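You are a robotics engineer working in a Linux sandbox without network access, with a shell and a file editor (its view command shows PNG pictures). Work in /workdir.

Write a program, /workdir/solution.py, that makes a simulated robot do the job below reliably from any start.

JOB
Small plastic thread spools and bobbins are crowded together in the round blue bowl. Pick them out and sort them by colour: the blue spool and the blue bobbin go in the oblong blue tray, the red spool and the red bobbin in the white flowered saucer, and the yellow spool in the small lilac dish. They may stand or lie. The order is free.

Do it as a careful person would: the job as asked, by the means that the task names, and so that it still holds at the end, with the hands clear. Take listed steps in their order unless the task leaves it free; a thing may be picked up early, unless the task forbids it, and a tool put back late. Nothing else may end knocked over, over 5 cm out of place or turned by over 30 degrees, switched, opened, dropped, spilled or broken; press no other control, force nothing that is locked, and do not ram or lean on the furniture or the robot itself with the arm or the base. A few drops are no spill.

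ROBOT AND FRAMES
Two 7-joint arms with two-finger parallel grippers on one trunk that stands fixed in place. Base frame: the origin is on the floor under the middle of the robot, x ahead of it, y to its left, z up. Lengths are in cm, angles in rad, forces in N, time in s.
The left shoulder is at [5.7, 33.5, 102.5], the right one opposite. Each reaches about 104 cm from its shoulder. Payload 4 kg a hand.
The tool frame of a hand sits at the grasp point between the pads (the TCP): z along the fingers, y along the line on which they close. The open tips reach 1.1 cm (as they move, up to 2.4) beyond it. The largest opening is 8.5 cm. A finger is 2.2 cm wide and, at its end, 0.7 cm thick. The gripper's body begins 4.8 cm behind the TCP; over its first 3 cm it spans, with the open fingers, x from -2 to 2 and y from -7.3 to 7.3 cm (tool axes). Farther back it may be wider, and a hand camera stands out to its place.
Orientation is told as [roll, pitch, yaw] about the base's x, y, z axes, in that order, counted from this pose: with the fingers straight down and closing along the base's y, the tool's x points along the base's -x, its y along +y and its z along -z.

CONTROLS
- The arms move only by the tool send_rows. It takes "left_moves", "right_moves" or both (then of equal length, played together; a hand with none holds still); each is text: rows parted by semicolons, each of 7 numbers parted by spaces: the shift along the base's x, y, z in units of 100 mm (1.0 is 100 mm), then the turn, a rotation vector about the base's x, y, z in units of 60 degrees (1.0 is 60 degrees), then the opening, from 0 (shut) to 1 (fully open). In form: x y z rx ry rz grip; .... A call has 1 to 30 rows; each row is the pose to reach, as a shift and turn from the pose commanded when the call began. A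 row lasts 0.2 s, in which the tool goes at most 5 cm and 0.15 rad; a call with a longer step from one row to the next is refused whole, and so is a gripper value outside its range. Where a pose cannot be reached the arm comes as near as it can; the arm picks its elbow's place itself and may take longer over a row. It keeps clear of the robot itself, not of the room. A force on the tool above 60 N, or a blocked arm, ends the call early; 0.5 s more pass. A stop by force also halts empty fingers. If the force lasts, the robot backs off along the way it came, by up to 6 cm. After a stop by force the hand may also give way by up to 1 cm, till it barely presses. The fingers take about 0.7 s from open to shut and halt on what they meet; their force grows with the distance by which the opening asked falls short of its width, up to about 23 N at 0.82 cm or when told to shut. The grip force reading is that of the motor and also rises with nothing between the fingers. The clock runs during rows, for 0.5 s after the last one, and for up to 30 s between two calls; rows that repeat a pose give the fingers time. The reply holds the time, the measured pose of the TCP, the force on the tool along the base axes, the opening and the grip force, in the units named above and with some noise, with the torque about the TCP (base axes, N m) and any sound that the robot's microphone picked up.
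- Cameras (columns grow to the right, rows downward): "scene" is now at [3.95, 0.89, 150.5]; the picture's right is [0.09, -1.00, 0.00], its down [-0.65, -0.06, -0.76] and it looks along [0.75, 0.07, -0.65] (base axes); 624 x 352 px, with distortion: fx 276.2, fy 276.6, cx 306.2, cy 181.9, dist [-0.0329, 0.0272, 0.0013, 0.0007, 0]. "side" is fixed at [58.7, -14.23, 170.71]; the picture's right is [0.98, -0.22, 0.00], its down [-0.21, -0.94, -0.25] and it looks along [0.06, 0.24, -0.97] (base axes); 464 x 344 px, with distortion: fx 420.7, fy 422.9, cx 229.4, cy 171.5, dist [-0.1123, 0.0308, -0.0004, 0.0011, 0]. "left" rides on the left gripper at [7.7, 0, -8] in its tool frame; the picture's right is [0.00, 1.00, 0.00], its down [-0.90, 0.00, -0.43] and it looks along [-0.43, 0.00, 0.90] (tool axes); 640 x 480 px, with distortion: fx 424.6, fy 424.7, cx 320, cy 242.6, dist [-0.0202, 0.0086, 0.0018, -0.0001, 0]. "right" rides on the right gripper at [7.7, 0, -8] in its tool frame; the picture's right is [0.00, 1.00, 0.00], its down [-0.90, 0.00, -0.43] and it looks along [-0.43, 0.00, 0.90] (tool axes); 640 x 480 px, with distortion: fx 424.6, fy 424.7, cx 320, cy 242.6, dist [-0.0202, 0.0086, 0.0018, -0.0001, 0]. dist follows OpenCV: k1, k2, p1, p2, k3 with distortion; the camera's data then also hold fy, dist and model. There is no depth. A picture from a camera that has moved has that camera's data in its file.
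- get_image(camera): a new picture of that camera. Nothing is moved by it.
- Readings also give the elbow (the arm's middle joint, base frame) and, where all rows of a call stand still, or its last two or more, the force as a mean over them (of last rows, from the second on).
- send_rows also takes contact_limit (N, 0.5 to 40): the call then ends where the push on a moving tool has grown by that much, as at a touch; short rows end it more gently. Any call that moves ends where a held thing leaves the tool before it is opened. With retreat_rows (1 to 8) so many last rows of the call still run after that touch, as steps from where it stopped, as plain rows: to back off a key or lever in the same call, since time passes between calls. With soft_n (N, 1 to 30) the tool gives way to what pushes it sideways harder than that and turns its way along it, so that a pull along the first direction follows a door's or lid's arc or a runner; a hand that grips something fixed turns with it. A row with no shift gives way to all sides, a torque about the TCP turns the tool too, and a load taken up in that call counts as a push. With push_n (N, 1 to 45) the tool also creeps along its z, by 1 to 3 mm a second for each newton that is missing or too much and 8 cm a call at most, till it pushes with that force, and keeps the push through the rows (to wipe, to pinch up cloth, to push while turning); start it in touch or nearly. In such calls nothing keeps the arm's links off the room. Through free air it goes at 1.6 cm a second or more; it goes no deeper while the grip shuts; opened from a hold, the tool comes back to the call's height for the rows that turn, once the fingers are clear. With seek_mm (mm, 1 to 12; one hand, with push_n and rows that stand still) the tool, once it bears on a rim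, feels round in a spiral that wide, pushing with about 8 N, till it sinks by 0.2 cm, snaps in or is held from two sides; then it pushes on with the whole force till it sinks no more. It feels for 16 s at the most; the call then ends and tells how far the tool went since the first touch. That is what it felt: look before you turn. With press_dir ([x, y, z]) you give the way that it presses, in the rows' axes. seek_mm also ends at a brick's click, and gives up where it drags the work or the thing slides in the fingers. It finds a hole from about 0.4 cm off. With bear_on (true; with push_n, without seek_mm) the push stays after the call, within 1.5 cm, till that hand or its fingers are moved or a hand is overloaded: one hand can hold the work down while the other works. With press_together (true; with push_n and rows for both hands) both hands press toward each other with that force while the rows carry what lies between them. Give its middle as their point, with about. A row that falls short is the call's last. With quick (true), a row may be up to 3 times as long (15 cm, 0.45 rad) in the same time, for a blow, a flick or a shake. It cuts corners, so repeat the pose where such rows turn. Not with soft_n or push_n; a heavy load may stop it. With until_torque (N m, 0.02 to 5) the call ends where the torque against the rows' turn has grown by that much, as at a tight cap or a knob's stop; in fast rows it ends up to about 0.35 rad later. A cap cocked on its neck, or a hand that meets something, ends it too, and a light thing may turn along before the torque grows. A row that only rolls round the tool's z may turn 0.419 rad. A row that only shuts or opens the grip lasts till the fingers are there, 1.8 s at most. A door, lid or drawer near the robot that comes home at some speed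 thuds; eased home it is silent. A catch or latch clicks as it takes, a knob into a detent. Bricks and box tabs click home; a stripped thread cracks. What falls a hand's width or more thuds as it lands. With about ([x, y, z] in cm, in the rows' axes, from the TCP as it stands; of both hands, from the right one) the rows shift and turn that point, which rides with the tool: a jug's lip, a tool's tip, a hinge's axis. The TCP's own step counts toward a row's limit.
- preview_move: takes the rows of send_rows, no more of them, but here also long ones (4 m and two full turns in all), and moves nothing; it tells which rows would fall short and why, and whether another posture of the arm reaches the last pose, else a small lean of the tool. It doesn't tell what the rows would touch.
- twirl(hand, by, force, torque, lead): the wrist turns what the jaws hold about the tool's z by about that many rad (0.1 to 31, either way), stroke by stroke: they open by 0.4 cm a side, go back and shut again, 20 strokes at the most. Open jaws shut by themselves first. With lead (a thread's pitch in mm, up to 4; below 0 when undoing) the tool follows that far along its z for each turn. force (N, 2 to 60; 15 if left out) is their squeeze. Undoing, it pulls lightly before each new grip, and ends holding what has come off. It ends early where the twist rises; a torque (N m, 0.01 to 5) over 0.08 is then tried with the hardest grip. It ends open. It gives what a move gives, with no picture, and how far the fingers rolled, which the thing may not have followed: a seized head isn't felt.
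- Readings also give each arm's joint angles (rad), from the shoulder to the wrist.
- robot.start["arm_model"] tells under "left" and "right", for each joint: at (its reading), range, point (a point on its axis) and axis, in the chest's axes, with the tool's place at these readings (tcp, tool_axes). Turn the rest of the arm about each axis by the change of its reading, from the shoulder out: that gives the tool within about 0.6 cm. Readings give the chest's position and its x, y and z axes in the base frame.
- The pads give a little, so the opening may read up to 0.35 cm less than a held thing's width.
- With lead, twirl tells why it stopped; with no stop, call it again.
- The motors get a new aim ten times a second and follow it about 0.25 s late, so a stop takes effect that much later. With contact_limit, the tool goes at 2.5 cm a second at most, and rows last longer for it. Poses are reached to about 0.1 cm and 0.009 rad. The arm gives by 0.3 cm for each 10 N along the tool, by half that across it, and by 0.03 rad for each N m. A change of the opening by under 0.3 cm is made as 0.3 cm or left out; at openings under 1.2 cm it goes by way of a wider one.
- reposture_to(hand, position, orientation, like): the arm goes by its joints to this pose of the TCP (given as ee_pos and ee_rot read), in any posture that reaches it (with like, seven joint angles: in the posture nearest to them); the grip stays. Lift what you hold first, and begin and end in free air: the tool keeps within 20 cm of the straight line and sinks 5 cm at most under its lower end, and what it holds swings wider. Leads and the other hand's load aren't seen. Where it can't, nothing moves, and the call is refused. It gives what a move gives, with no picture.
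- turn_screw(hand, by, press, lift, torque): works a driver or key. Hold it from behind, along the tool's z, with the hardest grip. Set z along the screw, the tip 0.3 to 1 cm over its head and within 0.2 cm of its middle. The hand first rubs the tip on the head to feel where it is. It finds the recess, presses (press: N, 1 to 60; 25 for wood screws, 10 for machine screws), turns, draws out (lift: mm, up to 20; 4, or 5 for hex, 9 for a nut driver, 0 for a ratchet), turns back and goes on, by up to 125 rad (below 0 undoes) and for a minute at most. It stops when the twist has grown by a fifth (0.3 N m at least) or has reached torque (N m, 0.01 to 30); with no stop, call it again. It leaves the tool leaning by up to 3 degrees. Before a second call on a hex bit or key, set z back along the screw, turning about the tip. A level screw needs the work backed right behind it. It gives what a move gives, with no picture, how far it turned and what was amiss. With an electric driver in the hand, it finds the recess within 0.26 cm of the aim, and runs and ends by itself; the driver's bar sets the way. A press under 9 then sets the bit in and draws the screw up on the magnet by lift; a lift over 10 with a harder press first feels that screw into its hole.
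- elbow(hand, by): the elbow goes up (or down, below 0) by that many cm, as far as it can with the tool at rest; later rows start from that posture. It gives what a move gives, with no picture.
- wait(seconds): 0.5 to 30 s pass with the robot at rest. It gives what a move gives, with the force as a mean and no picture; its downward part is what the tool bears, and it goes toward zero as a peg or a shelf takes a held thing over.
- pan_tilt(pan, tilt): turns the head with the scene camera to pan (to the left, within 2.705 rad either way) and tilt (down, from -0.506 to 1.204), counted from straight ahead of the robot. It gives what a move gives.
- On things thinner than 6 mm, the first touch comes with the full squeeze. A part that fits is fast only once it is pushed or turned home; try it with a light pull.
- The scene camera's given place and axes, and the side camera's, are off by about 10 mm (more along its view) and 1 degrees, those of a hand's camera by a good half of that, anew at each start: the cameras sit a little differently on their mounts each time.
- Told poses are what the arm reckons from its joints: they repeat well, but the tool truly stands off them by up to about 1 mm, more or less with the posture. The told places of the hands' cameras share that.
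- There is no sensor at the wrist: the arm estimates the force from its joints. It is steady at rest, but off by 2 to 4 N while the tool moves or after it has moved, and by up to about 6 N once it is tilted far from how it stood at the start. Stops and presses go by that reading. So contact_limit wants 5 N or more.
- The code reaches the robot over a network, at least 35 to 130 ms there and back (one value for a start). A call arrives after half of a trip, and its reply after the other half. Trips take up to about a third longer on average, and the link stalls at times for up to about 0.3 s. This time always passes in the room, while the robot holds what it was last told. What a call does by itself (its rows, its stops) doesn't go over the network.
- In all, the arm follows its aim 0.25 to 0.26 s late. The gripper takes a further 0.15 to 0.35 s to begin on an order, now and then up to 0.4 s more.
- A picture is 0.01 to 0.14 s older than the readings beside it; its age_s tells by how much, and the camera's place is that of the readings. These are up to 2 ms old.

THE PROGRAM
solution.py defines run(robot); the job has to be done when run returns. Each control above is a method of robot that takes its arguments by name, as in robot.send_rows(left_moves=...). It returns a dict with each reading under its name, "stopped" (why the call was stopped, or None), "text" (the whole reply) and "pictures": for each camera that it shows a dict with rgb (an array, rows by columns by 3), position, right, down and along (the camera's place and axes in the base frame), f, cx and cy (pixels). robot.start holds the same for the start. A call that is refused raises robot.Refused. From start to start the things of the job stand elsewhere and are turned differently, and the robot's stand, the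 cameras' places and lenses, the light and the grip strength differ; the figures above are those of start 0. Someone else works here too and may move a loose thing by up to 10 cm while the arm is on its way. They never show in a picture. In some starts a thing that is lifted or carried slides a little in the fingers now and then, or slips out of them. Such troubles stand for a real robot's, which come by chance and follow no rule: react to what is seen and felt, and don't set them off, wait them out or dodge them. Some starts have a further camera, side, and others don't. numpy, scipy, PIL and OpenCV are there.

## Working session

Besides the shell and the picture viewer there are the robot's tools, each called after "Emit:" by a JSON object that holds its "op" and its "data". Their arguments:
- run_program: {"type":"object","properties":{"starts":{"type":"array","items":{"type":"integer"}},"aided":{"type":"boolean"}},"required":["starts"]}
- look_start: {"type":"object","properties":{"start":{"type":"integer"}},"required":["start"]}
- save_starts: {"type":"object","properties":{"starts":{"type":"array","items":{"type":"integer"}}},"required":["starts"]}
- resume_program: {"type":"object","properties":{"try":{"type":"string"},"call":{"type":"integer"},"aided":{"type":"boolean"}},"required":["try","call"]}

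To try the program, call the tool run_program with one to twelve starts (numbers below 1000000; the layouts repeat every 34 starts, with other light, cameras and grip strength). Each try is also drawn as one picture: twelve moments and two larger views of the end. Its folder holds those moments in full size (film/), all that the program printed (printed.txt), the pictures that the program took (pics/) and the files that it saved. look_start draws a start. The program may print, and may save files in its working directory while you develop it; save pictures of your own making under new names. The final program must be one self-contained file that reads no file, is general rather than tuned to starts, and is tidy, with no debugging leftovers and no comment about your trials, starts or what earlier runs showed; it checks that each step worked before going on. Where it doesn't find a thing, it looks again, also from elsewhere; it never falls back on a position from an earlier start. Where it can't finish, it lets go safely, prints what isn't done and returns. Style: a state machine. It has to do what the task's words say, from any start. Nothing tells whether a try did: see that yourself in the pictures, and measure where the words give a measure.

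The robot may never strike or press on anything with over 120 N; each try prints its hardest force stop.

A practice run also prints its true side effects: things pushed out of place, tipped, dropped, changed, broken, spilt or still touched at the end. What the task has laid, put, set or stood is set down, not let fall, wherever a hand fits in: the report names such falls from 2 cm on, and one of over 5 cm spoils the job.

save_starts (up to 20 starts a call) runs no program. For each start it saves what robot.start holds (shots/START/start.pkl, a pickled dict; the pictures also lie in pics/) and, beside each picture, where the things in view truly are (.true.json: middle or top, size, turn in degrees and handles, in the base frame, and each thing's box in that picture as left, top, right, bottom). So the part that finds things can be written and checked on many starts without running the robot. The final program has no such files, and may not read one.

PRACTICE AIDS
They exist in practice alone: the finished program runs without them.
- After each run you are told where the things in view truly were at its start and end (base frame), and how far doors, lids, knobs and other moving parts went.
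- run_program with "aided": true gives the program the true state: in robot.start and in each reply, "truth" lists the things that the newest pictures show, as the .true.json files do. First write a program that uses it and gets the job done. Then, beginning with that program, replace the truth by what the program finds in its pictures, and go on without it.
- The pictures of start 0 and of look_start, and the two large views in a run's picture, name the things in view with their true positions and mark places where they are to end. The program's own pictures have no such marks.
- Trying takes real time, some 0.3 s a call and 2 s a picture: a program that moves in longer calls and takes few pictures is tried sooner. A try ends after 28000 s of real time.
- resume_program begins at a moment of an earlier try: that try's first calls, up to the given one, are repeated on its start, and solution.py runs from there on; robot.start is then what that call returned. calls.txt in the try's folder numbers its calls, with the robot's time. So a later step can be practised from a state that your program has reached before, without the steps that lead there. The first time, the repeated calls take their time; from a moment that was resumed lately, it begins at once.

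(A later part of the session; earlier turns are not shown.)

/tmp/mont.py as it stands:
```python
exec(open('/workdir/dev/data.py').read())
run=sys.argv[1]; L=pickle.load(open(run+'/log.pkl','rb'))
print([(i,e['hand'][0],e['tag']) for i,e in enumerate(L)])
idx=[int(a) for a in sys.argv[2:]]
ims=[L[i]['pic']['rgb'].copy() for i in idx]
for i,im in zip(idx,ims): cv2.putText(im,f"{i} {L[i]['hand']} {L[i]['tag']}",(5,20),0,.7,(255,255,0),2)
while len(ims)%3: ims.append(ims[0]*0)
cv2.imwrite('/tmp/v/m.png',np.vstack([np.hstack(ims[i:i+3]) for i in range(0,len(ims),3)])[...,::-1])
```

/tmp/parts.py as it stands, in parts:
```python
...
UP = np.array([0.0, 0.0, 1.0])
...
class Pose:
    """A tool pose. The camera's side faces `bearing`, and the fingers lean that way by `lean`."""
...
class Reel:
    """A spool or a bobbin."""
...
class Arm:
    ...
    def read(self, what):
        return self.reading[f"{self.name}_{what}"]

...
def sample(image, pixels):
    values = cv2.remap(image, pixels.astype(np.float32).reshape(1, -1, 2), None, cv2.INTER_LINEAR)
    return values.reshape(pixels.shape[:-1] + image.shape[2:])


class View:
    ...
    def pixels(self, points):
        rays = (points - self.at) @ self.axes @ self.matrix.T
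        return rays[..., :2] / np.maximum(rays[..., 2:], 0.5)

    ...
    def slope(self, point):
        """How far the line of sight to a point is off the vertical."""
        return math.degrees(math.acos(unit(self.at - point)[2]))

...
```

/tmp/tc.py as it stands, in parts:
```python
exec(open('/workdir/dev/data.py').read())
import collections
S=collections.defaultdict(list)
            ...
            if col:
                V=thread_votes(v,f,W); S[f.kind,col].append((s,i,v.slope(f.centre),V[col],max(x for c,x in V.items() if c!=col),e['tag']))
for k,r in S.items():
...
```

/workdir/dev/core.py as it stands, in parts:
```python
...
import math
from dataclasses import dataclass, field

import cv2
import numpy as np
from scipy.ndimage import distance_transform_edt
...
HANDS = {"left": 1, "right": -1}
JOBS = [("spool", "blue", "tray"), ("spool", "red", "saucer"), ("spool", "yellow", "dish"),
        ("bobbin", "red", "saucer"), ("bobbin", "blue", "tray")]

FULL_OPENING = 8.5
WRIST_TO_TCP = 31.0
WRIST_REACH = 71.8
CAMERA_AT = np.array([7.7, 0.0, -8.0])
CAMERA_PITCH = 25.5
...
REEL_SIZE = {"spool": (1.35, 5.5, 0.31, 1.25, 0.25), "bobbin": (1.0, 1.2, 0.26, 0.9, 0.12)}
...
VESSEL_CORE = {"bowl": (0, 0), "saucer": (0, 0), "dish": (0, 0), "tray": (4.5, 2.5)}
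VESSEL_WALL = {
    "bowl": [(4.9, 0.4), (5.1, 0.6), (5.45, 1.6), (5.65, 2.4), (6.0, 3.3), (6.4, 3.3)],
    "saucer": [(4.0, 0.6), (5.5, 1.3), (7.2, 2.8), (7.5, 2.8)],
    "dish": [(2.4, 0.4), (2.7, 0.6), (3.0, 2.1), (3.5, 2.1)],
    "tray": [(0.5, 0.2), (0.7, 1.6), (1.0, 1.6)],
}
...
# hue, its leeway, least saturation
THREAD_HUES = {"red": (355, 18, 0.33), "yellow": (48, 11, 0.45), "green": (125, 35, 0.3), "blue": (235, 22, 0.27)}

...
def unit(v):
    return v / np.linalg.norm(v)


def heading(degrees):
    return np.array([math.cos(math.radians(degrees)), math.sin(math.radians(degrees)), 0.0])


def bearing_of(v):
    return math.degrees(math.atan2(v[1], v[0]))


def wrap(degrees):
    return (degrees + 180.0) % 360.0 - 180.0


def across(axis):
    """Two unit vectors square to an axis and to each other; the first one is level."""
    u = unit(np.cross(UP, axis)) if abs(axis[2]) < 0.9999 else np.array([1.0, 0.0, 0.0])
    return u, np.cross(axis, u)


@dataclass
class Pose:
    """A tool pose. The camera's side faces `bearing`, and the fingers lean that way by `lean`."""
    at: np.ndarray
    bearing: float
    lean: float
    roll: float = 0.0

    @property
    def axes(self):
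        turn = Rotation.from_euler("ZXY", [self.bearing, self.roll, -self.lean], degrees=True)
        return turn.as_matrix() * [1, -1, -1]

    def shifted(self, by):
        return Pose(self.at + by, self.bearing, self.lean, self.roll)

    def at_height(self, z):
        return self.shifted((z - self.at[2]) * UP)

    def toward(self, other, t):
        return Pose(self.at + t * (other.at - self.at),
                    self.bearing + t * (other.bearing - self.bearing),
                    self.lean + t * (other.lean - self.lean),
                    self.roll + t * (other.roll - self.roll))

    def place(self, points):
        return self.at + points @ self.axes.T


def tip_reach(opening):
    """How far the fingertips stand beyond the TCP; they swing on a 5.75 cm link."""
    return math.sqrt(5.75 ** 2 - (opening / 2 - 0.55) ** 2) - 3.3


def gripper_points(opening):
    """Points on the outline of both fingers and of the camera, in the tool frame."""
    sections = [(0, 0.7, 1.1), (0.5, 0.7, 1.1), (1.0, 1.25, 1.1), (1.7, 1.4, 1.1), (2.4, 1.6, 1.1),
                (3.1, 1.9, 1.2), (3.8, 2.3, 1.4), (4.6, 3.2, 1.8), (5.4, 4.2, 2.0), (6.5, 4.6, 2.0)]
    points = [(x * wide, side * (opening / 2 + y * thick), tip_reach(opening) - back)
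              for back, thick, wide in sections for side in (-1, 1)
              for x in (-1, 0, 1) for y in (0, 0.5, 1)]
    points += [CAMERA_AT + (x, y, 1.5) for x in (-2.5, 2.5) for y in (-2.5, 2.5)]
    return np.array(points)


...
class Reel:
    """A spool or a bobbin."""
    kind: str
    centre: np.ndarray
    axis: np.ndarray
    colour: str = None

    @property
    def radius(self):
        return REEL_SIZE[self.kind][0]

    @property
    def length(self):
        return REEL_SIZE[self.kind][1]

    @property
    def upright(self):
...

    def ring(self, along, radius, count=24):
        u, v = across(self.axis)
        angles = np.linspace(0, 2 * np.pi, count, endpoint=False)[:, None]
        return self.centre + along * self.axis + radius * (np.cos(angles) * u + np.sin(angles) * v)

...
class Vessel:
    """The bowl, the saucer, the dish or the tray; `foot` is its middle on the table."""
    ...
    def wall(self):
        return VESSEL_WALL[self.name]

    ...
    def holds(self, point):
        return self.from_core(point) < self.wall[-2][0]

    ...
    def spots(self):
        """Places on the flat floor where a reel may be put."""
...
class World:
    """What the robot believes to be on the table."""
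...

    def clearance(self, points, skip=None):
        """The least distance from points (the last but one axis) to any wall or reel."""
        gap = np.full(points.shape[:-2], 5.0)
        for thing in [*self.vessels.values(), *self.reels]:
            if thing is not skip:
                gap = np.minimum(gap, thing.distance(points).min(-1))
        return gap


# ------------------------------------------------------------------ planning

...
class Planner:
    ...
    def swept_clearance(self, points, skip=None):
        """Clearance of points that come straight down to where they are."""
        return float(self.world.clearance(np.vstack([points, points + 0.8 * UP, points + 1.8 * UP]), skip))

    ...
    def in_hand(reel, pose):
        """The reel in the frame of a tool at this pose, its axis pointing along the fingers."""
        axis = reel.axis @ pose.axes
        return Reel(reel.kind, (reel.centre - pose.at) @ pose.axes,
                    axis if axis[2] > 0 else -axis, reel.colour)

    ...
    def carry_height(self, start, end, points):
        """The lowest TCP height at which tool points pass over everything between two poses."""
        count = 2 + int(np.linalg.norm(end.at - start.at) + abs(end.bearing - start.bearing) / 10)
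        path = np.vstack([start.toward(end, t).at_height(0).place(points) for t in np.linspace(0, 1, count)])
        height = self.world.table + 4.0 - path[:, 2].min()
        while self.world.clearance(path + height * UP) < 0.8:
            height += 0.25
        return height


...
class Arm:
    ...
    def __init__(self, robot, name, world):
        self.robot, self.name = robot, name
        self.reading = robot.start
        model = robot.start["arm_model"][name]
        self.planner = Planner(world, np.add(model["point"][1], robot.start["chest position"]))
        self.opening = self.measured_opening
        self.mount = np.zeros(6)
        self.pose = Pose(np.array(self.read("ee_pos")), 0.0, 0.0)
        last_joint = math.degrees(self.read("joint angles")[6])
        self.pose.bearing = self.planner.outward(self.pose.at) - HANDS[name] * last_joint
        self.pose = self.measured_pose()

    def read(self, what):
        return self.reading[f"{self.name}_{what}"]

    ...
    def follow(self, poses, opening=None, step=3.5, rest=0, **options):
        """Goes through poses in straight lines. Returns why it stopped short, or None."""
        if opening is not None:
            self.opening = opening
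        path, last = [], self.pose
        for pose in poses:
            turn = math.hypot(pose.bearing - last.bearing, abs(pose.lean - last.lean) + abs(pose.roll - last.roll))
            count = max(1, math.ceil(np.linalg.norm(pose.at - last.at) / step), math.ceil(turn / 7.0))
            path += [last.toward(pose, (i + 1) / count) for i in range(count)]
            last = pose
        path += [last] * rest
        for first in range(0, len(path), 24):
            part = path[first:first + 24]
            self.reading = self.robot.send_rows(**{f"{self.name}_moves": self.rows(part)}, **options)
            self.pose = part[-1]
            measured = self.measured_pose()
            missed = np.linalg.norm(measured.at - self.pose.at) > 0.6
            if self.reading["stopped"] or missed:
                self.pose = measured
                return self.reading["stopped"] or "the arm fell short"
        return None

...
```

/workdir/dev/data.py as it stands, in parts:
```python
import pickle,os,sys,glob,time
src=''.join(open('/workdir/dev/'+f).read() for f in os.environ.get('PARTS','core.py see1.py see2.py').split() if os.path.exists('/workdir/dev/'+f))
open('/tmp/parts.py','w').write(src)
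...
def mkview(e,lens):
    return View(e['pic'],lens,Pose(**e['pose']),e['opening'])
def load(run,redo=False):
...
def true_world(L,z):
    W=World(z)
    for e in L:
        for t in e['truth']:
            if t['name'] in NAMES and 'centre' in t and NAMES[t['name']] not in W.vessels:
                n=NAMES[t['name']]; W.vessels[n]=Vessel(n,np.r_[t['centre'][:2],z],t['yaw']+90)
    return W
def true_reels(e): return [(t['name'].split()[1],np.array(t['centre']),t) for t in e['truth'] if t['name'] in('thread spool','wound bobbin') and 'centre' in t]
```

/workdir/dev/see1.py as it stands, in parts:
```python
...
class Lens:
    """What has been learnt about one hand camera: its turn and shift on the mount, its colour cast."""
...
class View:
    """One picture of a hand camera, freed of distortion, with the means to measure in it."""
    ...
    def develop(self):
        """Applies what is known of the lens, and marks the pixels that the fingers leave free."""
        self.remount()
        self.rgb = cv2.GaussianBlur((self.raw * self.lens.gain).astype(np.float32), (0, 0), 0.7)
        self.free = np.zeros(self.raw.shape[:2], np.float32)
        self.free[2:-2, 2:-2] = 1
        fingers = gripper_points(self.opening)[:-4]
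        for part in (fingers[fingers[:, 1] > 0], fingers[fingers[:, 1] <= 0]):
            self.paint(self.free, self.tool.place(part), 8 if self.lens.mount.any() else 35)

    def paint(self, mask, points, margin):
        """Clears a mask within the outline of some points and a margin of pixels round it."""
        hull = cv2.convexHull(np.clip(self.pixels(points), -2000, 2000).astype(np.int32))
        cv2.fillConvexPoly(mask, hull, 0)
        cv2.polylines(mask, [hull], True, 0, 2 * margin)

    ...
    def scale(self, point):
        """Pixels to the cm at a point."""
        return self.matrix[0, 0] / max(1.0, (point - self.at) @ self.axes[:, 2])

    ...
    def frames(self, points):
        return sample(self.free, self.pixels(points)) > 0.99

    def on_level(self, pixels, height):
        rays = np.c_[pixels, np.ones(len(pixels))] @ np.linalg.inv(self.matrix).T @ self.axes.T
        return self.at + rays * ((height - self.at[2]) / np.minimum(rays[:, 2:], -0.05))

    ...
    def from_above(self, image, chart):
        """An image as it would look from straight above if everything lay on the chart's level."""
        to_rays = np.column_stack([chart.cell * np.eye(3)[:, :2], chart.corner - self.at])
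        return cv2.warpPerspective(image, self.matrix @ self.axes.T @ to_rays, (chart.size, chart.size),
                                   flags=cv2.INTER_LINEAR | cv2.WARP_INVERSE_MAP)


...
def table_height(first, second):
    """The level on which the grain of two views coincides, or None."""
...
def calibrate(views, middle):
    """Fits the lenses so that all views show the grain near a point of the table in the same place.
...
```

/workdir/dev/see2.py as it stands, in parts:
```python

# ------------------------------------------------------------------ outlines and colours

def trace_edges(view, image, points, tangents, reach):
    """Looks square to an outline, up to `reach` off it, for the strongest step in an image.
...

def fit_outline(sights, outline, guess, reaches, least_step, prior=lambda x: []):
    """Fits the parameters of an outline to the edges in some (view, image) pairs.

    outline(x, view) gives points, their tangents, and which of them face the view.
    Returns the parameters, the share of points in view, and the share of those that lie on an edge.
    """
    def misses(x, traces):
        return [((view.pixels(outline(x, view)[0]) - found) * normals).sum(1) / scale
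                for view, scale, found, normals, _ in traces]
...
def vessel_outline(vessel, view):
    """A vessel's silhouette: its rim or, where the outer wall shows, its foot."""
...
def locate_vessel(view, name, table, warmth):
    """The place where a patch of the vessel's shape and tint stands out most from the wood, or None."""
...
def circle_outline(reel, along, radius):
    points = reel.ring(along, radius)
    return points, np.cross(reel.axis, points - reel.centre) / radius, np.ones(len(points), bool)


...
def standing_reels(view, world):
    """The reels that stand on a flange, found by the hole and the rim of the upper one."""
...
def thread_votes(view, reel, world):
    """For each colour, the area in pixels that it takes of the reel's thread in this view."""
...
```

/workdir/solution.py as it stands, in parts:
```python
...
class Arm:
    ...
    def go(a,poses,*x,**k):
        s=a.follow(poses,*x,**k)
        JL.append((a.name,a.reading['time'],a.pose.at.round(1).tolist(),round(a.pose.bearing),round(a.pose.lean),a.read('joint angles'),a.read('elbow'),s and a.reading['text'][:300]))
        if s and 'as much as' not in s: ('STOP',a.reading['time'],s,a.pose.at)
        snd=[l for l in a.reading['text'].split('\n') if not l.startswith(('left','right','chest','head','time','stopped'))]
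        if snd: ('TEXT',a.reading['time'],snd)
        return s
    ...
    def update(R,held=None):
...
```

```bash
cd /workdir; python3 - <<'E'
s=open('/tmp/tc.py').read()
s=s.replace("import collections","""import collections,inspect
t=open('/workdir/dev/see2.py').read(); t=t[t.index('def thread_votes'):]; t=t[:t.index('    return {colour')].replace('thread_votes','tv')+'    return area,sample(view.rgb,view.pixels(points))'
exec(t)""")
s=s[:s.index("                V=thread_votes")]+'''                a,c=tv(v,f,W)
                if a.sum()>15 and (col=='green' or f.kind=='bobbin' or col=='blue'):
                    m=a@c/a.sum(); h=cv2.cvtColor((m/255).astype(np.float32)[None,None],cv2.COLOR_RGB2HSV)[0,0]
                    S[f.kind,col].append((s,i,v.slope(f.centre),a.sum(),(h[0]+30)%360-30,*h[1:],*m))
for k,r in S.items():
    A=np.array(r); print(k,len(A))
    for lo,hi in((0,20),(20,28),(28,36),(36,70)):
        m=(A[:,2]>lo)&(A[:,2]<=hi)
        if m.any(): print('  ',lo,m.sum(),'area',np.median(A[m,3]).round(),'hue',np.percentile(A[m,4],[0,10,50,90,100]).round(),'sat',np.percentile(A[m,5],[0,10,50]),'val',np.percentile(A[m,6],[0,10,50]))
'''
open('/tmp/tc2.py','w').write(s)
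E
python3 /tmp/tc2.py 1 2 3 4 5 6 7 8 9 10 11 12
```

```text
('spool', 'green') 109
   0 1 area 432.0 hue [84. 84. 84. 84. 84.] sat [0.15 0.15 0.15] val [0.43 0.43 0.43]
   20 15 area 547.0 hue [ 88.  88.  91.  99. 103.] sat [0.16 0.17 0.18] val [0.32 0.32 0.37]
   28 61 area 1720.0 hue [ 75.  96. 104. 111. 119.] sat [0.15 0.18 0.2 ] val [0.24 0.3  0.35]
   36 32 area 2080.0 hue [100. 102. 107. 116. 120.] sat [0.16 0.2  0.22] val [0.26 0.29 0.31]
('bobbin', 'red') 74
   0 16 area 29.0 hue [ -3.   6.  19. 147. 222.] sat [0.01 0.05 0.12] val [0.1  0.14 0.25]
   20 31 area 90.0 hue [-20.  -6.   1. 220. 304.] sat [0.01 0.03 0.19] val [0.1  0.11 0.17]
   28 20 area 73.0 hue [-20. -14.   0.   6.  13.] sat [0.11 0.15 0.27] val [0.11 0.12 0.16]
   36 7 area 220.0 hue [0. 0. 1. 2. 2.] sat [0.47 0.47 0.49] val [0.31 0.32 0.34]
('spool', 'blue') 139
   0 82 area 267.0 hue [-18.  34. 214. 227. 330.] sat [0.   0.01 0.09] val [0.15 0.25 0.33]
   20 18 area 1722.0 hue [ 45. 219. 223. 237. 271.] sat [0.03 0.03 0.23] val [0.19 0.19 0.28]
   28 37 area 1810.0 hue [217. 222. 225. 227. 231.] sat [0.09 0.17 0.29] val [0.18 0.21 0.27]
   36 2 area 2026.0 hue [219. 220. 224. 228. 229.] sat [0.25 0.25 0.26] val [0.22 0.22 0.23]
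('bobbin', 'blue') 95
   0 38 area 55.0 hue [ 48.  62. 135. 180. 198.] sat [0.03 0.04 0.05] val [0.2  0.23 0.35]
   20 32 area 105.0 hue [ 88. 141. 186. 206. 210.] sat [0.02 0.04 0.08] val [0.11 0.12 0.18]
   28 22 area 77.0 hue [ 84. 190. 207. 215. 218.] sat [0.04 0.06 0.13] val [0.09 0.14 0.18]
   36 3 area 85.0 hue [167. 175. 210. 211. 211.] sat [0.04 0.06 0.15] val [0.12 0.12 0.14]
```

```bash
cd /workdir; cat > /tmp/tc3.py <<'E'
exec(open('/workdir/dev/data.py').read())
t=open('/workdir/dev/see2.py').read(); t=t[t.index('def thread_votes'):]; t=t[:t.index('    return {colour')].replace('thread_votes','tv')+'    return area,sample(view.rgb,view.pixels(points))'
exec(t)
ims=[]
for s in range(1,13):
    L,lens,z=load(f'runs/006_start{s}'); W=true_world(L,z)
    for i,e in enumerate(L):
        if e['tag'] not in('held','over','hover'): continue
        v=mkview(e,lens[e['hand']])
        for k,c,t in true_reels(e):
            if k=='bobbin' and np.linalg.norm((c-v.tool.at)[:2])<2 and abs(c[2]-v.tool.at[2])<(3 if e['tag']!='hover' else 8):
                r=Reel(k,c,UP); F=[f for f in standing_reels(v,W)]
                # recentre on the hole
                sh=np.log(v.rgb+10); b=lambda x:Reel(k,np.r_[x,c[2]],UP)
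                x,_,ob=fit_outline([(v,sh)],lambda x,v:circle_outline(b(x),.6,.26),c[:2],(.3,.1),.2); r=b(x)
                a,col=tv(v,r,W)
                if a.sum()==0: print(s,i,e['tag'],'none'); continue
                m=a@col/a.sum(); h=cv2.cvtColor((m/255).astype(np.float32)[None,None],cv2.COLOR_RGB2HSV)[0,0]
                if e['tag']!='over': print(s,i,e['tag'],round(v.slope(c)),round(a.sum()),m.round(),h,{k:round(x) for k,x in thread_votes(v,r,W).items() if x>1})
                p=v.pixels(c); ims.append(cv2.getRectSubPix(v.raw,(160,160),tuple(map(float,p))))
ims=ims[:48]
while len(ims)%12: ims.append(ims[0]*0)
cv2.imwrite('/tmp/v/m.png',np.vstack([np.hstack(ims[i:i+12]) for i in range(0,len(ims),12)])[...,::-1])
E
python3 /tmp/tc3.py
```

```text
1 26 hover none
1 27 held none
1 28 over none
2 26 hover none
2 27 held none
2 28 over none
3 26 hover 27 306 [65. 40. 40.] [0.32 0.39 0.25] {'red': 230}
3 27 held 33 697 [96. 43. 43.] [0.57 0.55 0.37] {'red': 693}
4 26 hover none
4 27 held none
4 28 over none
5 26 hover none
5 27 held none
5 28 over none
5 31 hover 25 280 [37. 44. 48.] [201.9    0.22   0.19] {}
5 32 held 32 555 [31. 38. 47.] [212.08   0.34   0.18] {'blue': 278}
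6 26 hover none
6 27 held none
6 28 over none
6 31 hover 27 307 [35. 41. 45.] [208.68   0.22   0.18] {'blue': 30}
6 32 held 34 608 [29. 34. 44.] [217.57   0.34   0.17] {'blue': 385}
7 26 hover 20 162 [61. 45. 46.] [356.26   0.27   0.24] {'red': 44}
7 27 held 25 401 [96. 51. 52.] [358.88   0.47   0.38] {'red': 366}
7 31 hover 27 316 [28. 33. 37.] [209.03   0.24   0.14] {'blue': 101}
7 32 held 34 593 [24. 30. 38.] [216.4    0.35   0.15] {'blue': 393}
8 26 hover none
8 27 held none
8 28 over none
8 31 hover 26 360 [40. 46. 50.] [203.47   0.19   0.19] {'blue': 2}
8 32 held 33 735 [31. 38. 47.] [215.13   0.34   0.18] {'blue': 504}
9 26 hover 12 23 [48. 50. 48.] [137.39   0.06   0.2 ] {}
9 26 hover none
9 27 held none
9 28 over none
9 31 hover 22 226 [40. 43. 45.] [201.38   0.12   0.18] {'blue': 16}
9 32 held 28 484 [32. 36. 42.] [217.48   0.24   0.16] {'blue': 250}
10 26 hover 25 304 [68. 45. 45.] [359.06   0.34   0.27] {'red': 186}
10 27 held 32 700 [104.  48.  49.] [359.59   0.53   0.41] {'red': 692}
10 31 hover 26 315 [34. 38. 41.] [205.79   0.18   0.16] {'blue': 37}
10 32 held 33 727 [28. 33. 40.] [215.6    0.3    0.16] {'blue': 414}
11 26 hover 13 37 [56. 60. 58.] [148.84   0.07   0.24] {}
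```

View /tmp/v/m.png

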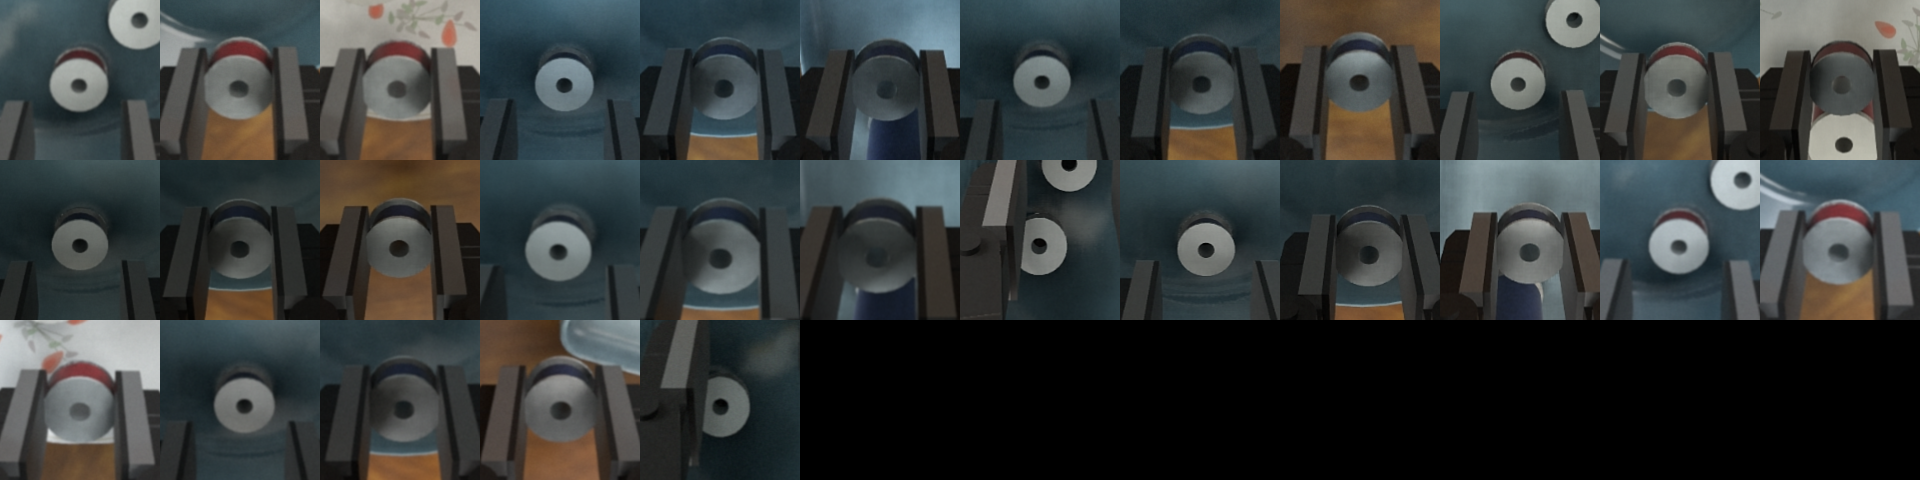

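```bash
cd /workdir; python3 - <<'E'
exec(open('/workdir/dev/data.py').read())
for s in range(1,13):
    L,lens,z=load(f'runs/006_start{s}'); prev=None
    for i,e in enumerate(L):
        if e['tag'] in('held','over'):
            P=Pose(**e['pose'])
            T=[(k,c,t) for k,c,t in true_reels(e) if np.linalg.norm(c-P.at)<3.5]
            if T:
                k,c,t=min(T,key=lambda x:np.linalg.norm((x[1]-P.at)[:2])); loc=(c-P.at)@P.axes
                if t['tilt']>1 or (e['tag']=='over' and prev is not None and np.linalg.norm(loc-prev)>.2): print(s,i,e['tag'],k,prev,loc,t['tilt'],round(P.lean),e['opening'])
                prev=loc
E
python3 /tmp/mont.py runs/006_start11 12 13 17 18 22 23 >/dev/null
```

```text
4 28 over bobbin [-0.   -0.02  2.64] [-0.02 -0.2   2.55] 0 30 1.89
5 28 over bobbin [ 0.02 -0.01  2.6 ] [-0.09 -0.01  2.53] 4 30 1.89
10 13 over spool [-0.44  0.    2.4 ] [-0.52 -0.09  2.21] 1 15 2.49
11 13 over spool [-0.63  0.    3.1 ] [-0.83  0.02  2.92] 2 15 2.48
```

View /tmp/v/m.png

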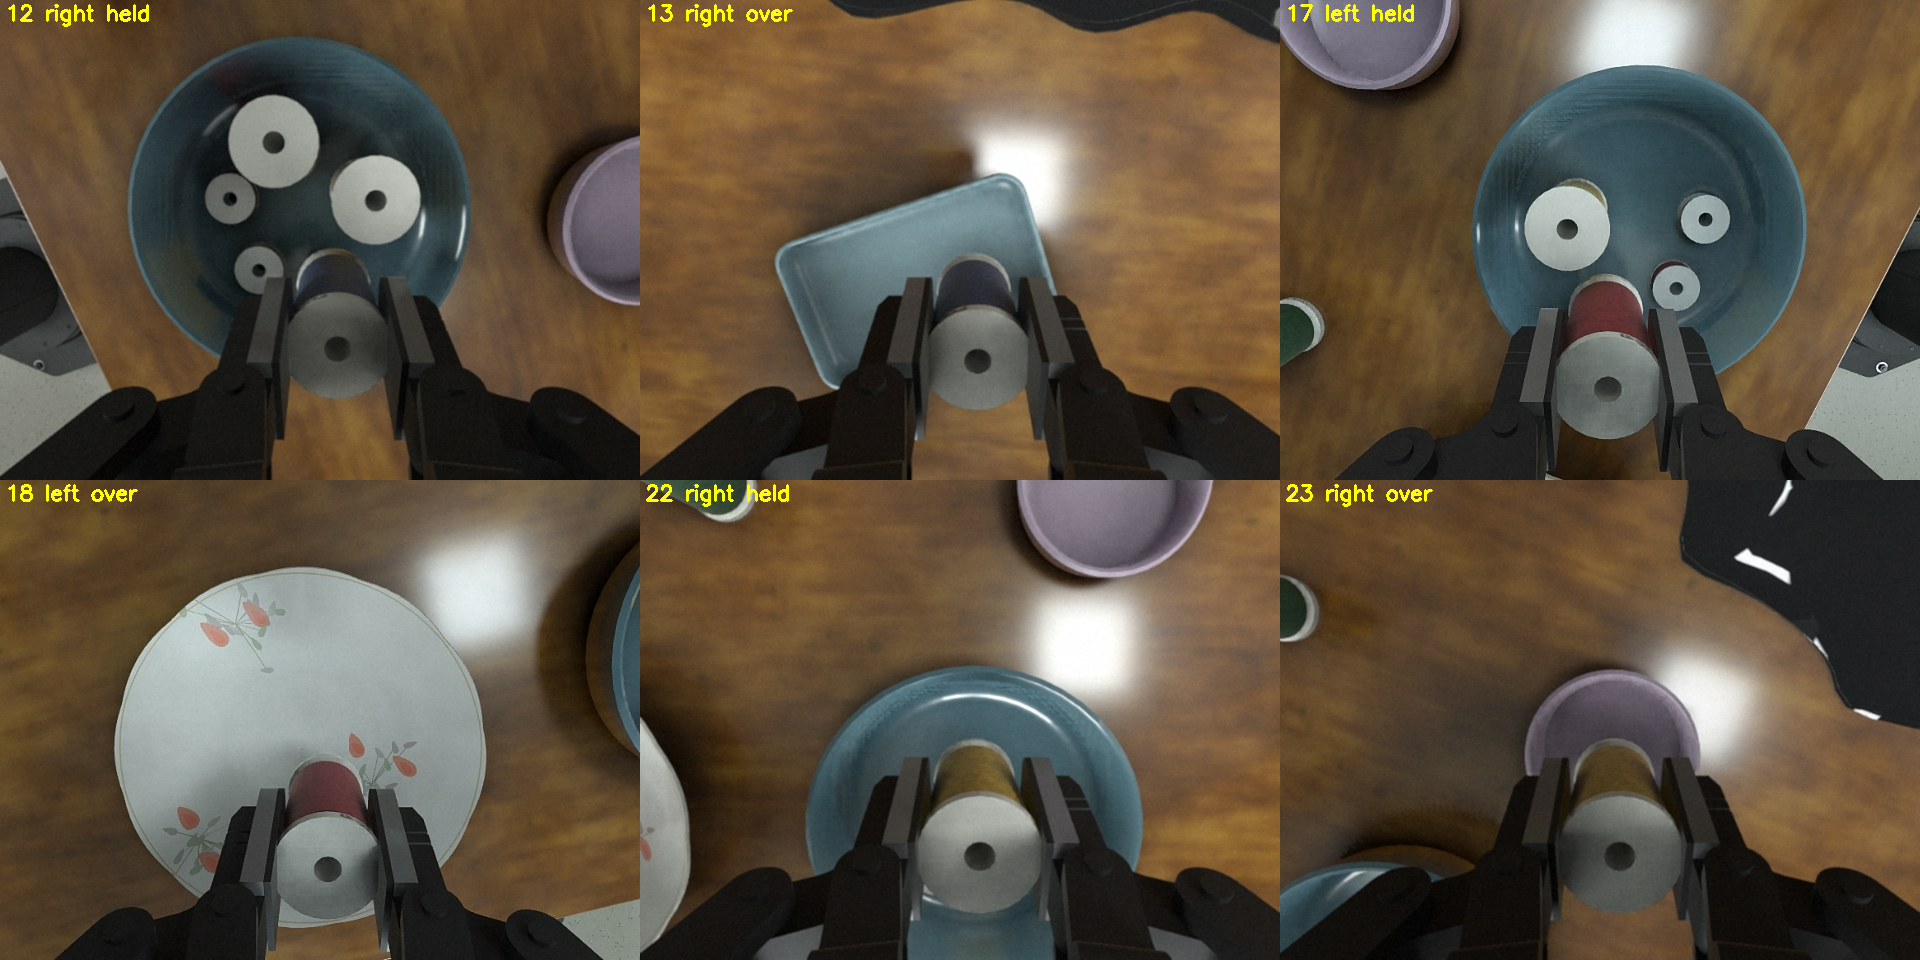

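```bash
cd /workdir; wc -l dev/*.py; cat dev/see2.py | sed -n 55,200p
```

```text
   85 dev/aided.py
   29 dev/base.py
   63 dev/cal0.py
  426 dev/core.py
   27 dev/data.py
   35 dev/e1.py
   35 dev/e2.py
   24 dev/e3.py
  190 dev/see1.py
  153 dev/see1_old.py
  175 dev/see2.py
 1242 total
    return {colour: ((np.abs(wrap(hue - middle)) < spread) & (saturation > least) & (value > 0.06)
                     & (view.free > 0)).astype(np.float32)
            for colour, (middle, spread, least) in THREAD_HUES.items()}


# ------------------------------------------------------------------ finding vessels

def vessel_outline(vessel, view):
    """A vessel's silhouette: its rim or, where the outer wall shows, its foot."""
    turn = np.array([heading(vessel.yaw), heading(vessel.yaw + 90)])
    around = 6.0 * np.array([heading(angle)[:2] for angle in range(0, 360, 5)])
    core = np.clip(around, np.negative(VESSEL_CORE[vessel.name]), VESSEL_CORE[vessel.name])
    normals = (around - core) / np.linalg.norm(around - core, axis=1, keepdims=True) @ turn
    radius, height = vessel.wall[-1]
    rim = vessel.foot + core @ turn + radius * normals + (height - 0.1) * UP
    foot = vessel.foot + core @ turn + VESSEL_FOOT[vessel.name] * normals
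    foot_shows = ((view.on_level(view.pixels(foot), rim[0, 2]) - rim) * normals).sum(1) > 0
    return np.where(foot_shows[:, None], foot, rim), np.cross(UP, normals), np.ones(len(rim), bool)


def locate_vessel(view, name, table, warmth):
    """The place where a patch of the vessel's shape and tint stands out most from the wood, or None."""
    chart = view.chart(table + VESSEL_WALL[name][-1][1], 0.25)
    red, green, blue = cv2.split(np.log(view.rgb + 5))
    redness, leeway, blueness, darkest, brightest = VESSEL_TINT[name]
    tinted = ((np.hypot((red - green - redness) / leeway, (blue - green - blueness) / 0.15) < 1)
              & (view.rgb[..., 1] > darkest) & (view.rgb[..., 1] < brightest))
    tinted, evidence = (view.from_above(image.astype(np.float32) * view.free, chart)
                        for image in (tinted, 0.5 * tinted + np.where(warmth < 0.08, 0.5, -1.0)))
    grid = chart.cell * np.dstack([*np.mgrid[-36:37, -36:37][::-1], np.zeros((73, 73))])
    best, found = 0.5, None
    for yaw in range(0, 180, 10) if any(VESSEL_CORE[name]) else (0,):
        out = Vessel(name, np.zeros(3), yaw).from_core(grid) - VESSEL_WALL[name][-1][0]
        inside, around = ((part / part.sum()).astype(np.float32) for part in (out < 0, (out > 0) & (out < 1.4)))
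        score = cv2.filter2D(evidence, -1, inside - around, borderType=cv2.BORDER_CONSTANT)
        score *= cv2.filter2D(tinted, -1, inside, borderType=cv2.BORDER_CONSTANT) > 0.22
        _, top, _, where = cv2.minMaxLoc(score)
        if top > best:
            best, found = top, Vessel(name, np.r_[chart.point(*where)[:2], table], yaw)
    return found


def find_vessel(view, name, world):
    """The vessel as this view shows it, at its known place or elsewhere, or None."""
    red, _, blue = cv2.split(view.rgb)
    warmth = (red - blue) / (red + blue + 160)
    best, found = 0.0, None
    for rough in (world.vessels.get(name), locate_vessel(view, name, world.table, warmth)):
        if rough is None or view.slope(rough.foot) > 45:
            continue

        def build(x):
            return Vessel(name, np.r_[x[:2], world.table], rough.yaw + 10 * x[2] * any(VESSEL_CORE[name]))

        x, in_view, on_edge = fit_outline([(view, warmth)], lambda x, v: vessel_outline(build(x), v),
                                          np.r_[rough.foot[:2], 0], (1.0, 0.5, 0.3), 0.035, lambda x: [0.01 * x[2]])
        if min(in_view, on_edge) > 0.62 and in_view * on_edge > best:
            best, found = in_view * on_edge, build(x)
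    return found


# ------------------------------------------------------------------ finding reels

def circle_outline(reel, along, radius):
    points = reel.ring(along, radius)
    return points, np.cross(reel.axis, points - reel.centre) / radius, np.ones(len(points), bool)


def dark_holes(view, height):
    """Points of a level where a small dark spot is ringed by grey or white."""
    chart = view.chart(height, 0.08)
    distance = np.hypot(*np.mgrid[-9:10, -9:10]) * chart.cell
    face = cv2.erode(view.from_above(view.rgb.min(2) * view.free, chart),
                     ((distance > 0.47) & (distance < 0.68)).astype(np.uint8))
    hole = cv2.GaussianBlur(view.from_above(view.rgb.mean(2), chart), (0, 0), 1.5)
    contrast = (face - hole) / (face + 20) * (face > 35)
    rows, columns = np.nonzero((contrast > 0.12) & (contrast == cv2.dilate(contrast, np.ones((11, 11)))))
    return [chart.point(columns[i], rows[i]) for i in np.argsort(-contrast[rows, columns])[:20]]


def standing_reels(view, world):
    """The reels that stand on a flange, found by the hole and the rim of the upper one."""
    shade = np.log(view.rgb + 10)
    found = []
    for hole in dark_holes(view, world.table + 3.5):
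        best, choice = 0.0, None
        for kind, (radius, length, bore, _, _) in REEL_SIZE.items():
            top = view.on_level(view.pixels(hole[None]), world.table + length)[0]
            top = view.on_level(view.pixels(hole[None]), world.ground(top) + length)[0]

            def build(x):
                return Reel(kind, np.r_[x, top[2] - length / 2], UP)

            x, _, on_bore = fit_outline([(view, shade)], lambda x, v: circle_outline(build(x), length / 2, bore),
                                        top[:2], (0.2, 0.1), 0.2)
            _, in_view, on_rim = fit_outline([(view, shade)], lambda x, v: circle_outline(build(x), length / 2, radius),
                                             x, (), 0.06)
            if on_rim > best:
                best, choice = on_rim, build(x)
                choice.dbg = (on_bore, in_view, on_rim, view.slope(top))
        if choice:
            found.append(choice)
    return found


def thread_votes(view, reel, world):
    """For each colour, the area in pixels that it takes of the reel's thread in this view."""
    _, _, _, winding, flange = REEL_SIZE[reel.kind]
    half = reel.length / 2 - flange
    levels = np.linspace(-half + 0.1, half - 0.1, 9)
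    points = np.vstack([reel.ring(level, winding) for level in levels])
    along = np.repeat(levels, 24)
    outward = (points - reel.centre - along[:, None] * reel.axis) / winding
    sight = unit(view.at - reel.centre)
    facing = outward @ sight
    rise = abs(sight @ reel.axis)
    below_flange = reel.length / 2 - flange - along * np.sign(sight @ reel.axis)
    shown = ((facing > 0.1) & (below_flange * facing > (reel.radius - winding + 0.06) * rise) & view.frames(points)
             & (world.clearance(points[:, None] + np.arange(0.3, 9, 0.3)[:, None] * sight, reel) > 0.05))
    area = facing * shown * (4 * np.pi * winding * half / len(points)) * view.scale(reel.centre) ** 2
    return {colour: float(area @ sample(mask, view.pixels(points))) for colour, mask in thread_masks(view).items()}
```

```bash
cd /workdir/dev; cp core.py core_old.py; python3 - <<'E'
s=open('core.py').read()
a=s.index('# ------------------------------------------------------------------ planning')
s=s[:a].rstrip()+'\n'
s=s.replace('''WRIST_TO_TCP = 31.0
WRIST_REACH = 71.8
''','''UPPER_ARM, FOREARM, WRIST_TO_TCP = 42.1, 31.4, 31.0
WRIST_REACH = 71.8
SAFE_HEIGHT = 9.5  # of the TCP over the table, clear of standing spools
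''')
s=s.replace('"green": (125, 35, 0.3), "blue": (235, 22, 0.27)}','"green": (118, 40, 0.12),\n               "blue": (235, 24, 0.18)}')
s=s.replace('''    colour: str = None

    @property
    def radius''','''    votes: Counter = field(default_factory=Counter)
    inspections: int = 0

    @property
    def colour(self):
        """The colour of the thread, if enough of it has been seen."""
        (colour, most), (_, second) = (self.votes.most_common() + [(None, 0)] * 2)[:2]
        return colour if most > 40 and most > 3 * second else None

    @property
    def radius''')
s=s.replace('from dataclasses import dataclass, field','from collections import Counter\nfrom dataclasses import dataclass, field, replace')
s=s.replace('''    def ring(self, along''','''    def in_hand(self, pose):
        """The reel in the frame of a tool at this pose, its axis pointing along the fingers."""
        axis = self.axis @ pose.axes
        return replace(self, centre=(self.centre - pose.at) @ pose.axes, axis=axis if axis[2] > 0 else -axis)

    def out_of_hand(self, pose):
        return replace(self, centre=pose.place(self.centre), axis=pose.axes @ self.axis)

    def ring(self, along''')
s=s.replace('''    def clearance(self, points, skip=None):
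        """The least distance from points (the last but one axis) to any wall or reel."""
        gap = np.full(points.shape[:-2], 5.0)
        for thing in [*self.vessels.values(), *self.reels]:
            if thing is not skip:
                gap = np.minimum(gap, thing.distance(points).min(-1))
        return gap
''','''    def clearance(self, points, skip=None, wall_grace=0.0):
        """The least distance from points (the last but one axis) to any reel or, with some grace, any wall."""
        low, high = (bound(points.reshape(-1, 3), axis=0) for bound in (np.min, np.max))
        gap = np.full(points.shape[:-2], 2.0)
        for vessel in self.vessels.values():
            if np.linalg.norm((np.clip(vessel.foot, low, high) - vessel.foot)[:2]) < 9.5:
                gap = np.minimum(gap, vessel.distance(points).min(-1) + wall_grace)
        for reel in self.reels:
            if reel is not skip and np.linalg.norm(np.clip(reel.centre, low, high) - reel.centre) < 5.0:
                gap = np.minimum(gap, reel.distance(points).min(-1))
        return gap

    def in_sight(self, points, eye, skip=None):
        """Which points are hidden from the eye by no wall and no reel."""
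        rays = points[:, None] + np.arange(0.3, 9, 0.3)[:, None] * unit(eye - points.mean(0))
        return self.clearance(rays, skip) > 0.05
''')
s=s.replace('''    @property
    def axes(self):
        turn = Rotation.from_euler("ZXY", [self.bearing, self.roll, -self.lean], degrees=True)
        return turn.as_matrix() * [1, -1, -1]
''','''    @cached_property
    def axes(self):
        turn = Rotation.from_euler("ZXY", [self.bearing, self.roll, -self.lean], degrees=True)
        return turn.as_matrix() * [1, -1, -1]
''').replace('@dataclass\nclass Pose','@dataclass(frozen=True, eq=False)\nclass Pose').replace('\nimport cv2','from functools import cached_property, lru_cache\n\nimport cv2')
s=s.replace('def gripper_points(opening):','@lru_cache(maxsize=64)\ndef gripper_points(opening):')
open('core.py','w').write(s)
E
cat > plan.py <<'E'


# ------------------------------------------------------------------ planning

@dataclass
class Grip:
    """A way to take or leave a reel: the tool's pose and the opening with which it comes or goes."""
    pose: Pose
    opening: float
    clearance: float
    cost: float


class Planner:
    """Chooses one hand's poses for looking, picking, carrying and setting down."""

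    def __init__(self, world, shoulder):
        self.world = world
        self.shoulder = shoulder

    def outward(self, point):
        return bearing_of(point - self.shoulder)

    def reaches(self, pose, lift=0.0):
        """Whether the arm gets there, and that much higher, with its elbow up and its wrist bent down."""
        fingers = pose.axes[:, 2]
        for rise in {0.0, lift}:
            arm = pose.at + rise * UP - WRIST_TO_TCP * fingers - self.shoulder
            span = np.linalg.norm(arm)
            if not 35.0 < span < WRIST_REACH:
                return False
            droop = (math.acos((FOREARM ** 2 + span ** 2 - UPPER_ARM ** 2) / (2 * FOREARM * span))
                     - math.asin(arm[2] / span))
            if fingers @ (heading(bearing_of(arm)) * math.sin(droop) + UP * math.cos(droop)) > -0.27:
                return False
        return True

    def route(self, start, end):
        """Poses along a straight line, leaning more or less on the way where the arm needs it."""
        poses = []
        for t in np.linspace(0, 1, 7)[1:-1]:
            pose = start.toward(end, t)
            options = (replace(pose, lean=pose.lean + more) for more in sorted(range(-24, 25, 3), key=abs))
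            poses.append(next(filter(self.reaches, options), pose))
        return poses + [end] if any(p.lean != start.toward(end, t).lean
                                    for p, t in zip(poses, np.linspace(0, 1, 7)[1:])) else [end]

    def aimed(self, target, distance, swing, lean):
        """The pose of a given attitude whose camera has a target in the middle of its picture."""
        pose = Pose(np.zeros(3), self.outward(target) + swing, lean)
        along = replace(pose, lean=lean - CAMERA_PITCH).axes[:, 2]
        return pose.shifted(target - distance * along - pose.place(CAMERA_AT))

    def viewpoint(self, target, eye):
        """A pose with the camera at `eye` and the target well within its picture, or None."""
        best, found = math.inf, None
        for swing, lean in itertools.product(range(-90, 91, 15), range(-5, 50, 5)):
            pose = Pose(np.zeros(3), self.outward(target) + swing, lean)
            sight = unit(target - eye) @ pose.axes
            above = math.degrees(math.atan2(sight[0], sight[2])) + CAMERA_PITCH
            aside = math.degrees(math.asin(sight[1]))
            cost = math.hypot(above, aside) + 0.1 * abs(swing)
            if -12 < above < 20 and abs(aside) < 27 and cost < best:
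                pose = pose.shifted(eye - pose.place(CAMERA_AT))
                if pose.at[2] > self.world.table + SAFE_HEIGHT and self.reaches(pose):
                    best, found = cost, pose
        return found

    def overhead(self, target, height):
        """A pose that looks down on a target from as nearly straight above as the arm can, or None."""
        eyes = (np.r_[(target - back * heading(self.outward(target)))[:2], self.world.table + height]
                for back in range(0, 26, 2))
        return next(filter(None, (self.viewpoint(target, eye) for eye in eyes)), None)

    def side_views(self, reel):
        """Poses that look at a reel's thread from the side, those that see most of it first."""
        options = []
        for azimuth in range(0, 360, 30):
            eye = np.r_[(reel.centre + 16.0 * heading(azimuth))[:2], self.world.table + 21.0]
            pose = self.viewpoint(reel.centre, eye)
            if pose:
                shown = thread_patch(reel, eye, self.world)[1].sum()
                options.append((0.001 * abs(pose.bearing - self.outward(pose.at)) - shown, pose))
        return [pose for _, pose in sorted(options, key=lambda option: option[0])]

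    def swept_clearance(self, points, skip=None, wall_grace=0.15):
        """Clearance of points that come straight down to where they are."""
        swept = np.concatenate([points + rise * UP for rise in (0.0, 0.8, 1.8)], axis=-2)
        return self.world.clearance(swept, skip, wall_grace)

    def grasp_poses(self, reel):
        """Poses that have a reel squarely between the fingers, clear of the ground, each with a cost."""
        u, v = across(reel.axis)
        width = 2 * reel.radius
        tall = reel.kind == "spool" and reel.upright
        ground = self.world.ground(reel.centre)
        for angle in np.radians(np.arange(0, 360, 10)):
            closing = math.cos(angle) * u + math.sin(angle) * v
            swing = wrap(bearing_of(closing) + 90 - self.outward(reel.centre))
            if abs(closing[2]) > 0.4 or abs(swing) > 100:
                continue
            for lean, along in itertools.product(range(-5, 45, 5), (1.1, 1.7) if tall else (0.0,)):
                pose = Pose(reel.centre + along * np.sign(reel.axis[2]) * reel.axis,
                            self.outward(reel.centre) + swing, lean, -math.degrees(math.asin(closing[2])))
                fingers = pose.axes[:, 2]
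                pose = pose.shifted(fingers * ((1.6 if tall else 1.1) - tip_reach(width)))
                sunk = ground + 0.2 - pose.place(gripper_points(width))[:, 2].min()
                pose = pose.shifted(max(sunk, 0) * UP)
                bite = (pose.at - reel.centre) @ fingers + tip_reach(width)
                if (tall or bite > (-0.2 if reel.upright else 0.3)) and self.reaches(pose, 8.0):
                    yield pose, along + 0.05 * abs(lean) + 0.06 * abs(pose.roll) + 0.006 * abs(swing)

    def grasp(self, reel, vessel):
        """The best grip on a reel from which this hand can also set it down in a vessel, or None."""
        width = 2 * reel.radius
        margins = (1.5, 0.9) if reel.kind == "spool" else (0.9, 0.6)
        shifts = np.array(list(itertools.product((0, -0.35, 0.35, -0.7, 0.7), (0, -0.4, 0.4))))
        best, deliverable = None, {}
        for pose, base_cost in sorted(self.grasp_poses(reel), key=lambda option: option[1]):
            if best and base_cost - 10 * (margins[0] / 2 + 0.1) - 1.0 > best.cost:
                break
            held = reel.in_hand(pose)
            attitude = tuple(np.round(held.axis, 2))
            if attitude not in deliverable:
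                deliverable[attitude] = any(self.release_poses(held, vessel.spots()[:1], (0, -45, 45)))
            if not deliverable[attitude]:
                continue
            for margin in margins:
                aside = shifts[:, 1] * margin / 2
                offsets = shifts[:, :1] * heading(pose.bearing) + aside[:, None] * pose.axes[:, 1]
                gaps = self.swept_clearance(pose.place(gripper_points(width + margin)) + offsets[:, None], reel)
                costs = (base_cost - 10 * np.minimum(gaps, margin / 2 + 0.1 - np.abs(aside))
                         - np.minimum(gaps, 1.0) + 4 * shifts[:, 0] ** 2)
                i = costs.argmin()
                if best is None or costs[i] < best.cost:
                    best = Grip(pose.shifted(offsets[i]), width + margin, gaps[i], costs[i])
        return best

    def release_poses(self, held, spots, swings):
        """Poses within reach in which the held reel stands on a spot or, failing that, lies on it."""
        slope = -math.degrees(math.atan2(held.axis[0], held.axis[2]))
        if -15 <= slope <= 50:
            attitudes = [(slope + tilt, 0, abs(tilt)) for tilt in ((0,) if held.kind == "spool" else (0, 8, -8))]
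        else:
            level = (slope + 130) % 180 - 40
            attitudes = [(lean, roll, abs(lean - level) + abs(roll))
                         for lean in np.clip(level + np.array([0, 12, -12]), -15, 50) for roll in (0, -12, 12)]
        for spot, swing, (lean, roll, tilt) in itertools.product(spots, swings, attitudes):
            pose = Pose(np.zeros(3), self.outward(spot) + swing, lean, roll)
            placed = held.out_of_hand(pose)
            pose = pose.shifted(spot + placed.half_height * UP - placed.centre)
            if self.reaches(pose, 8.0):
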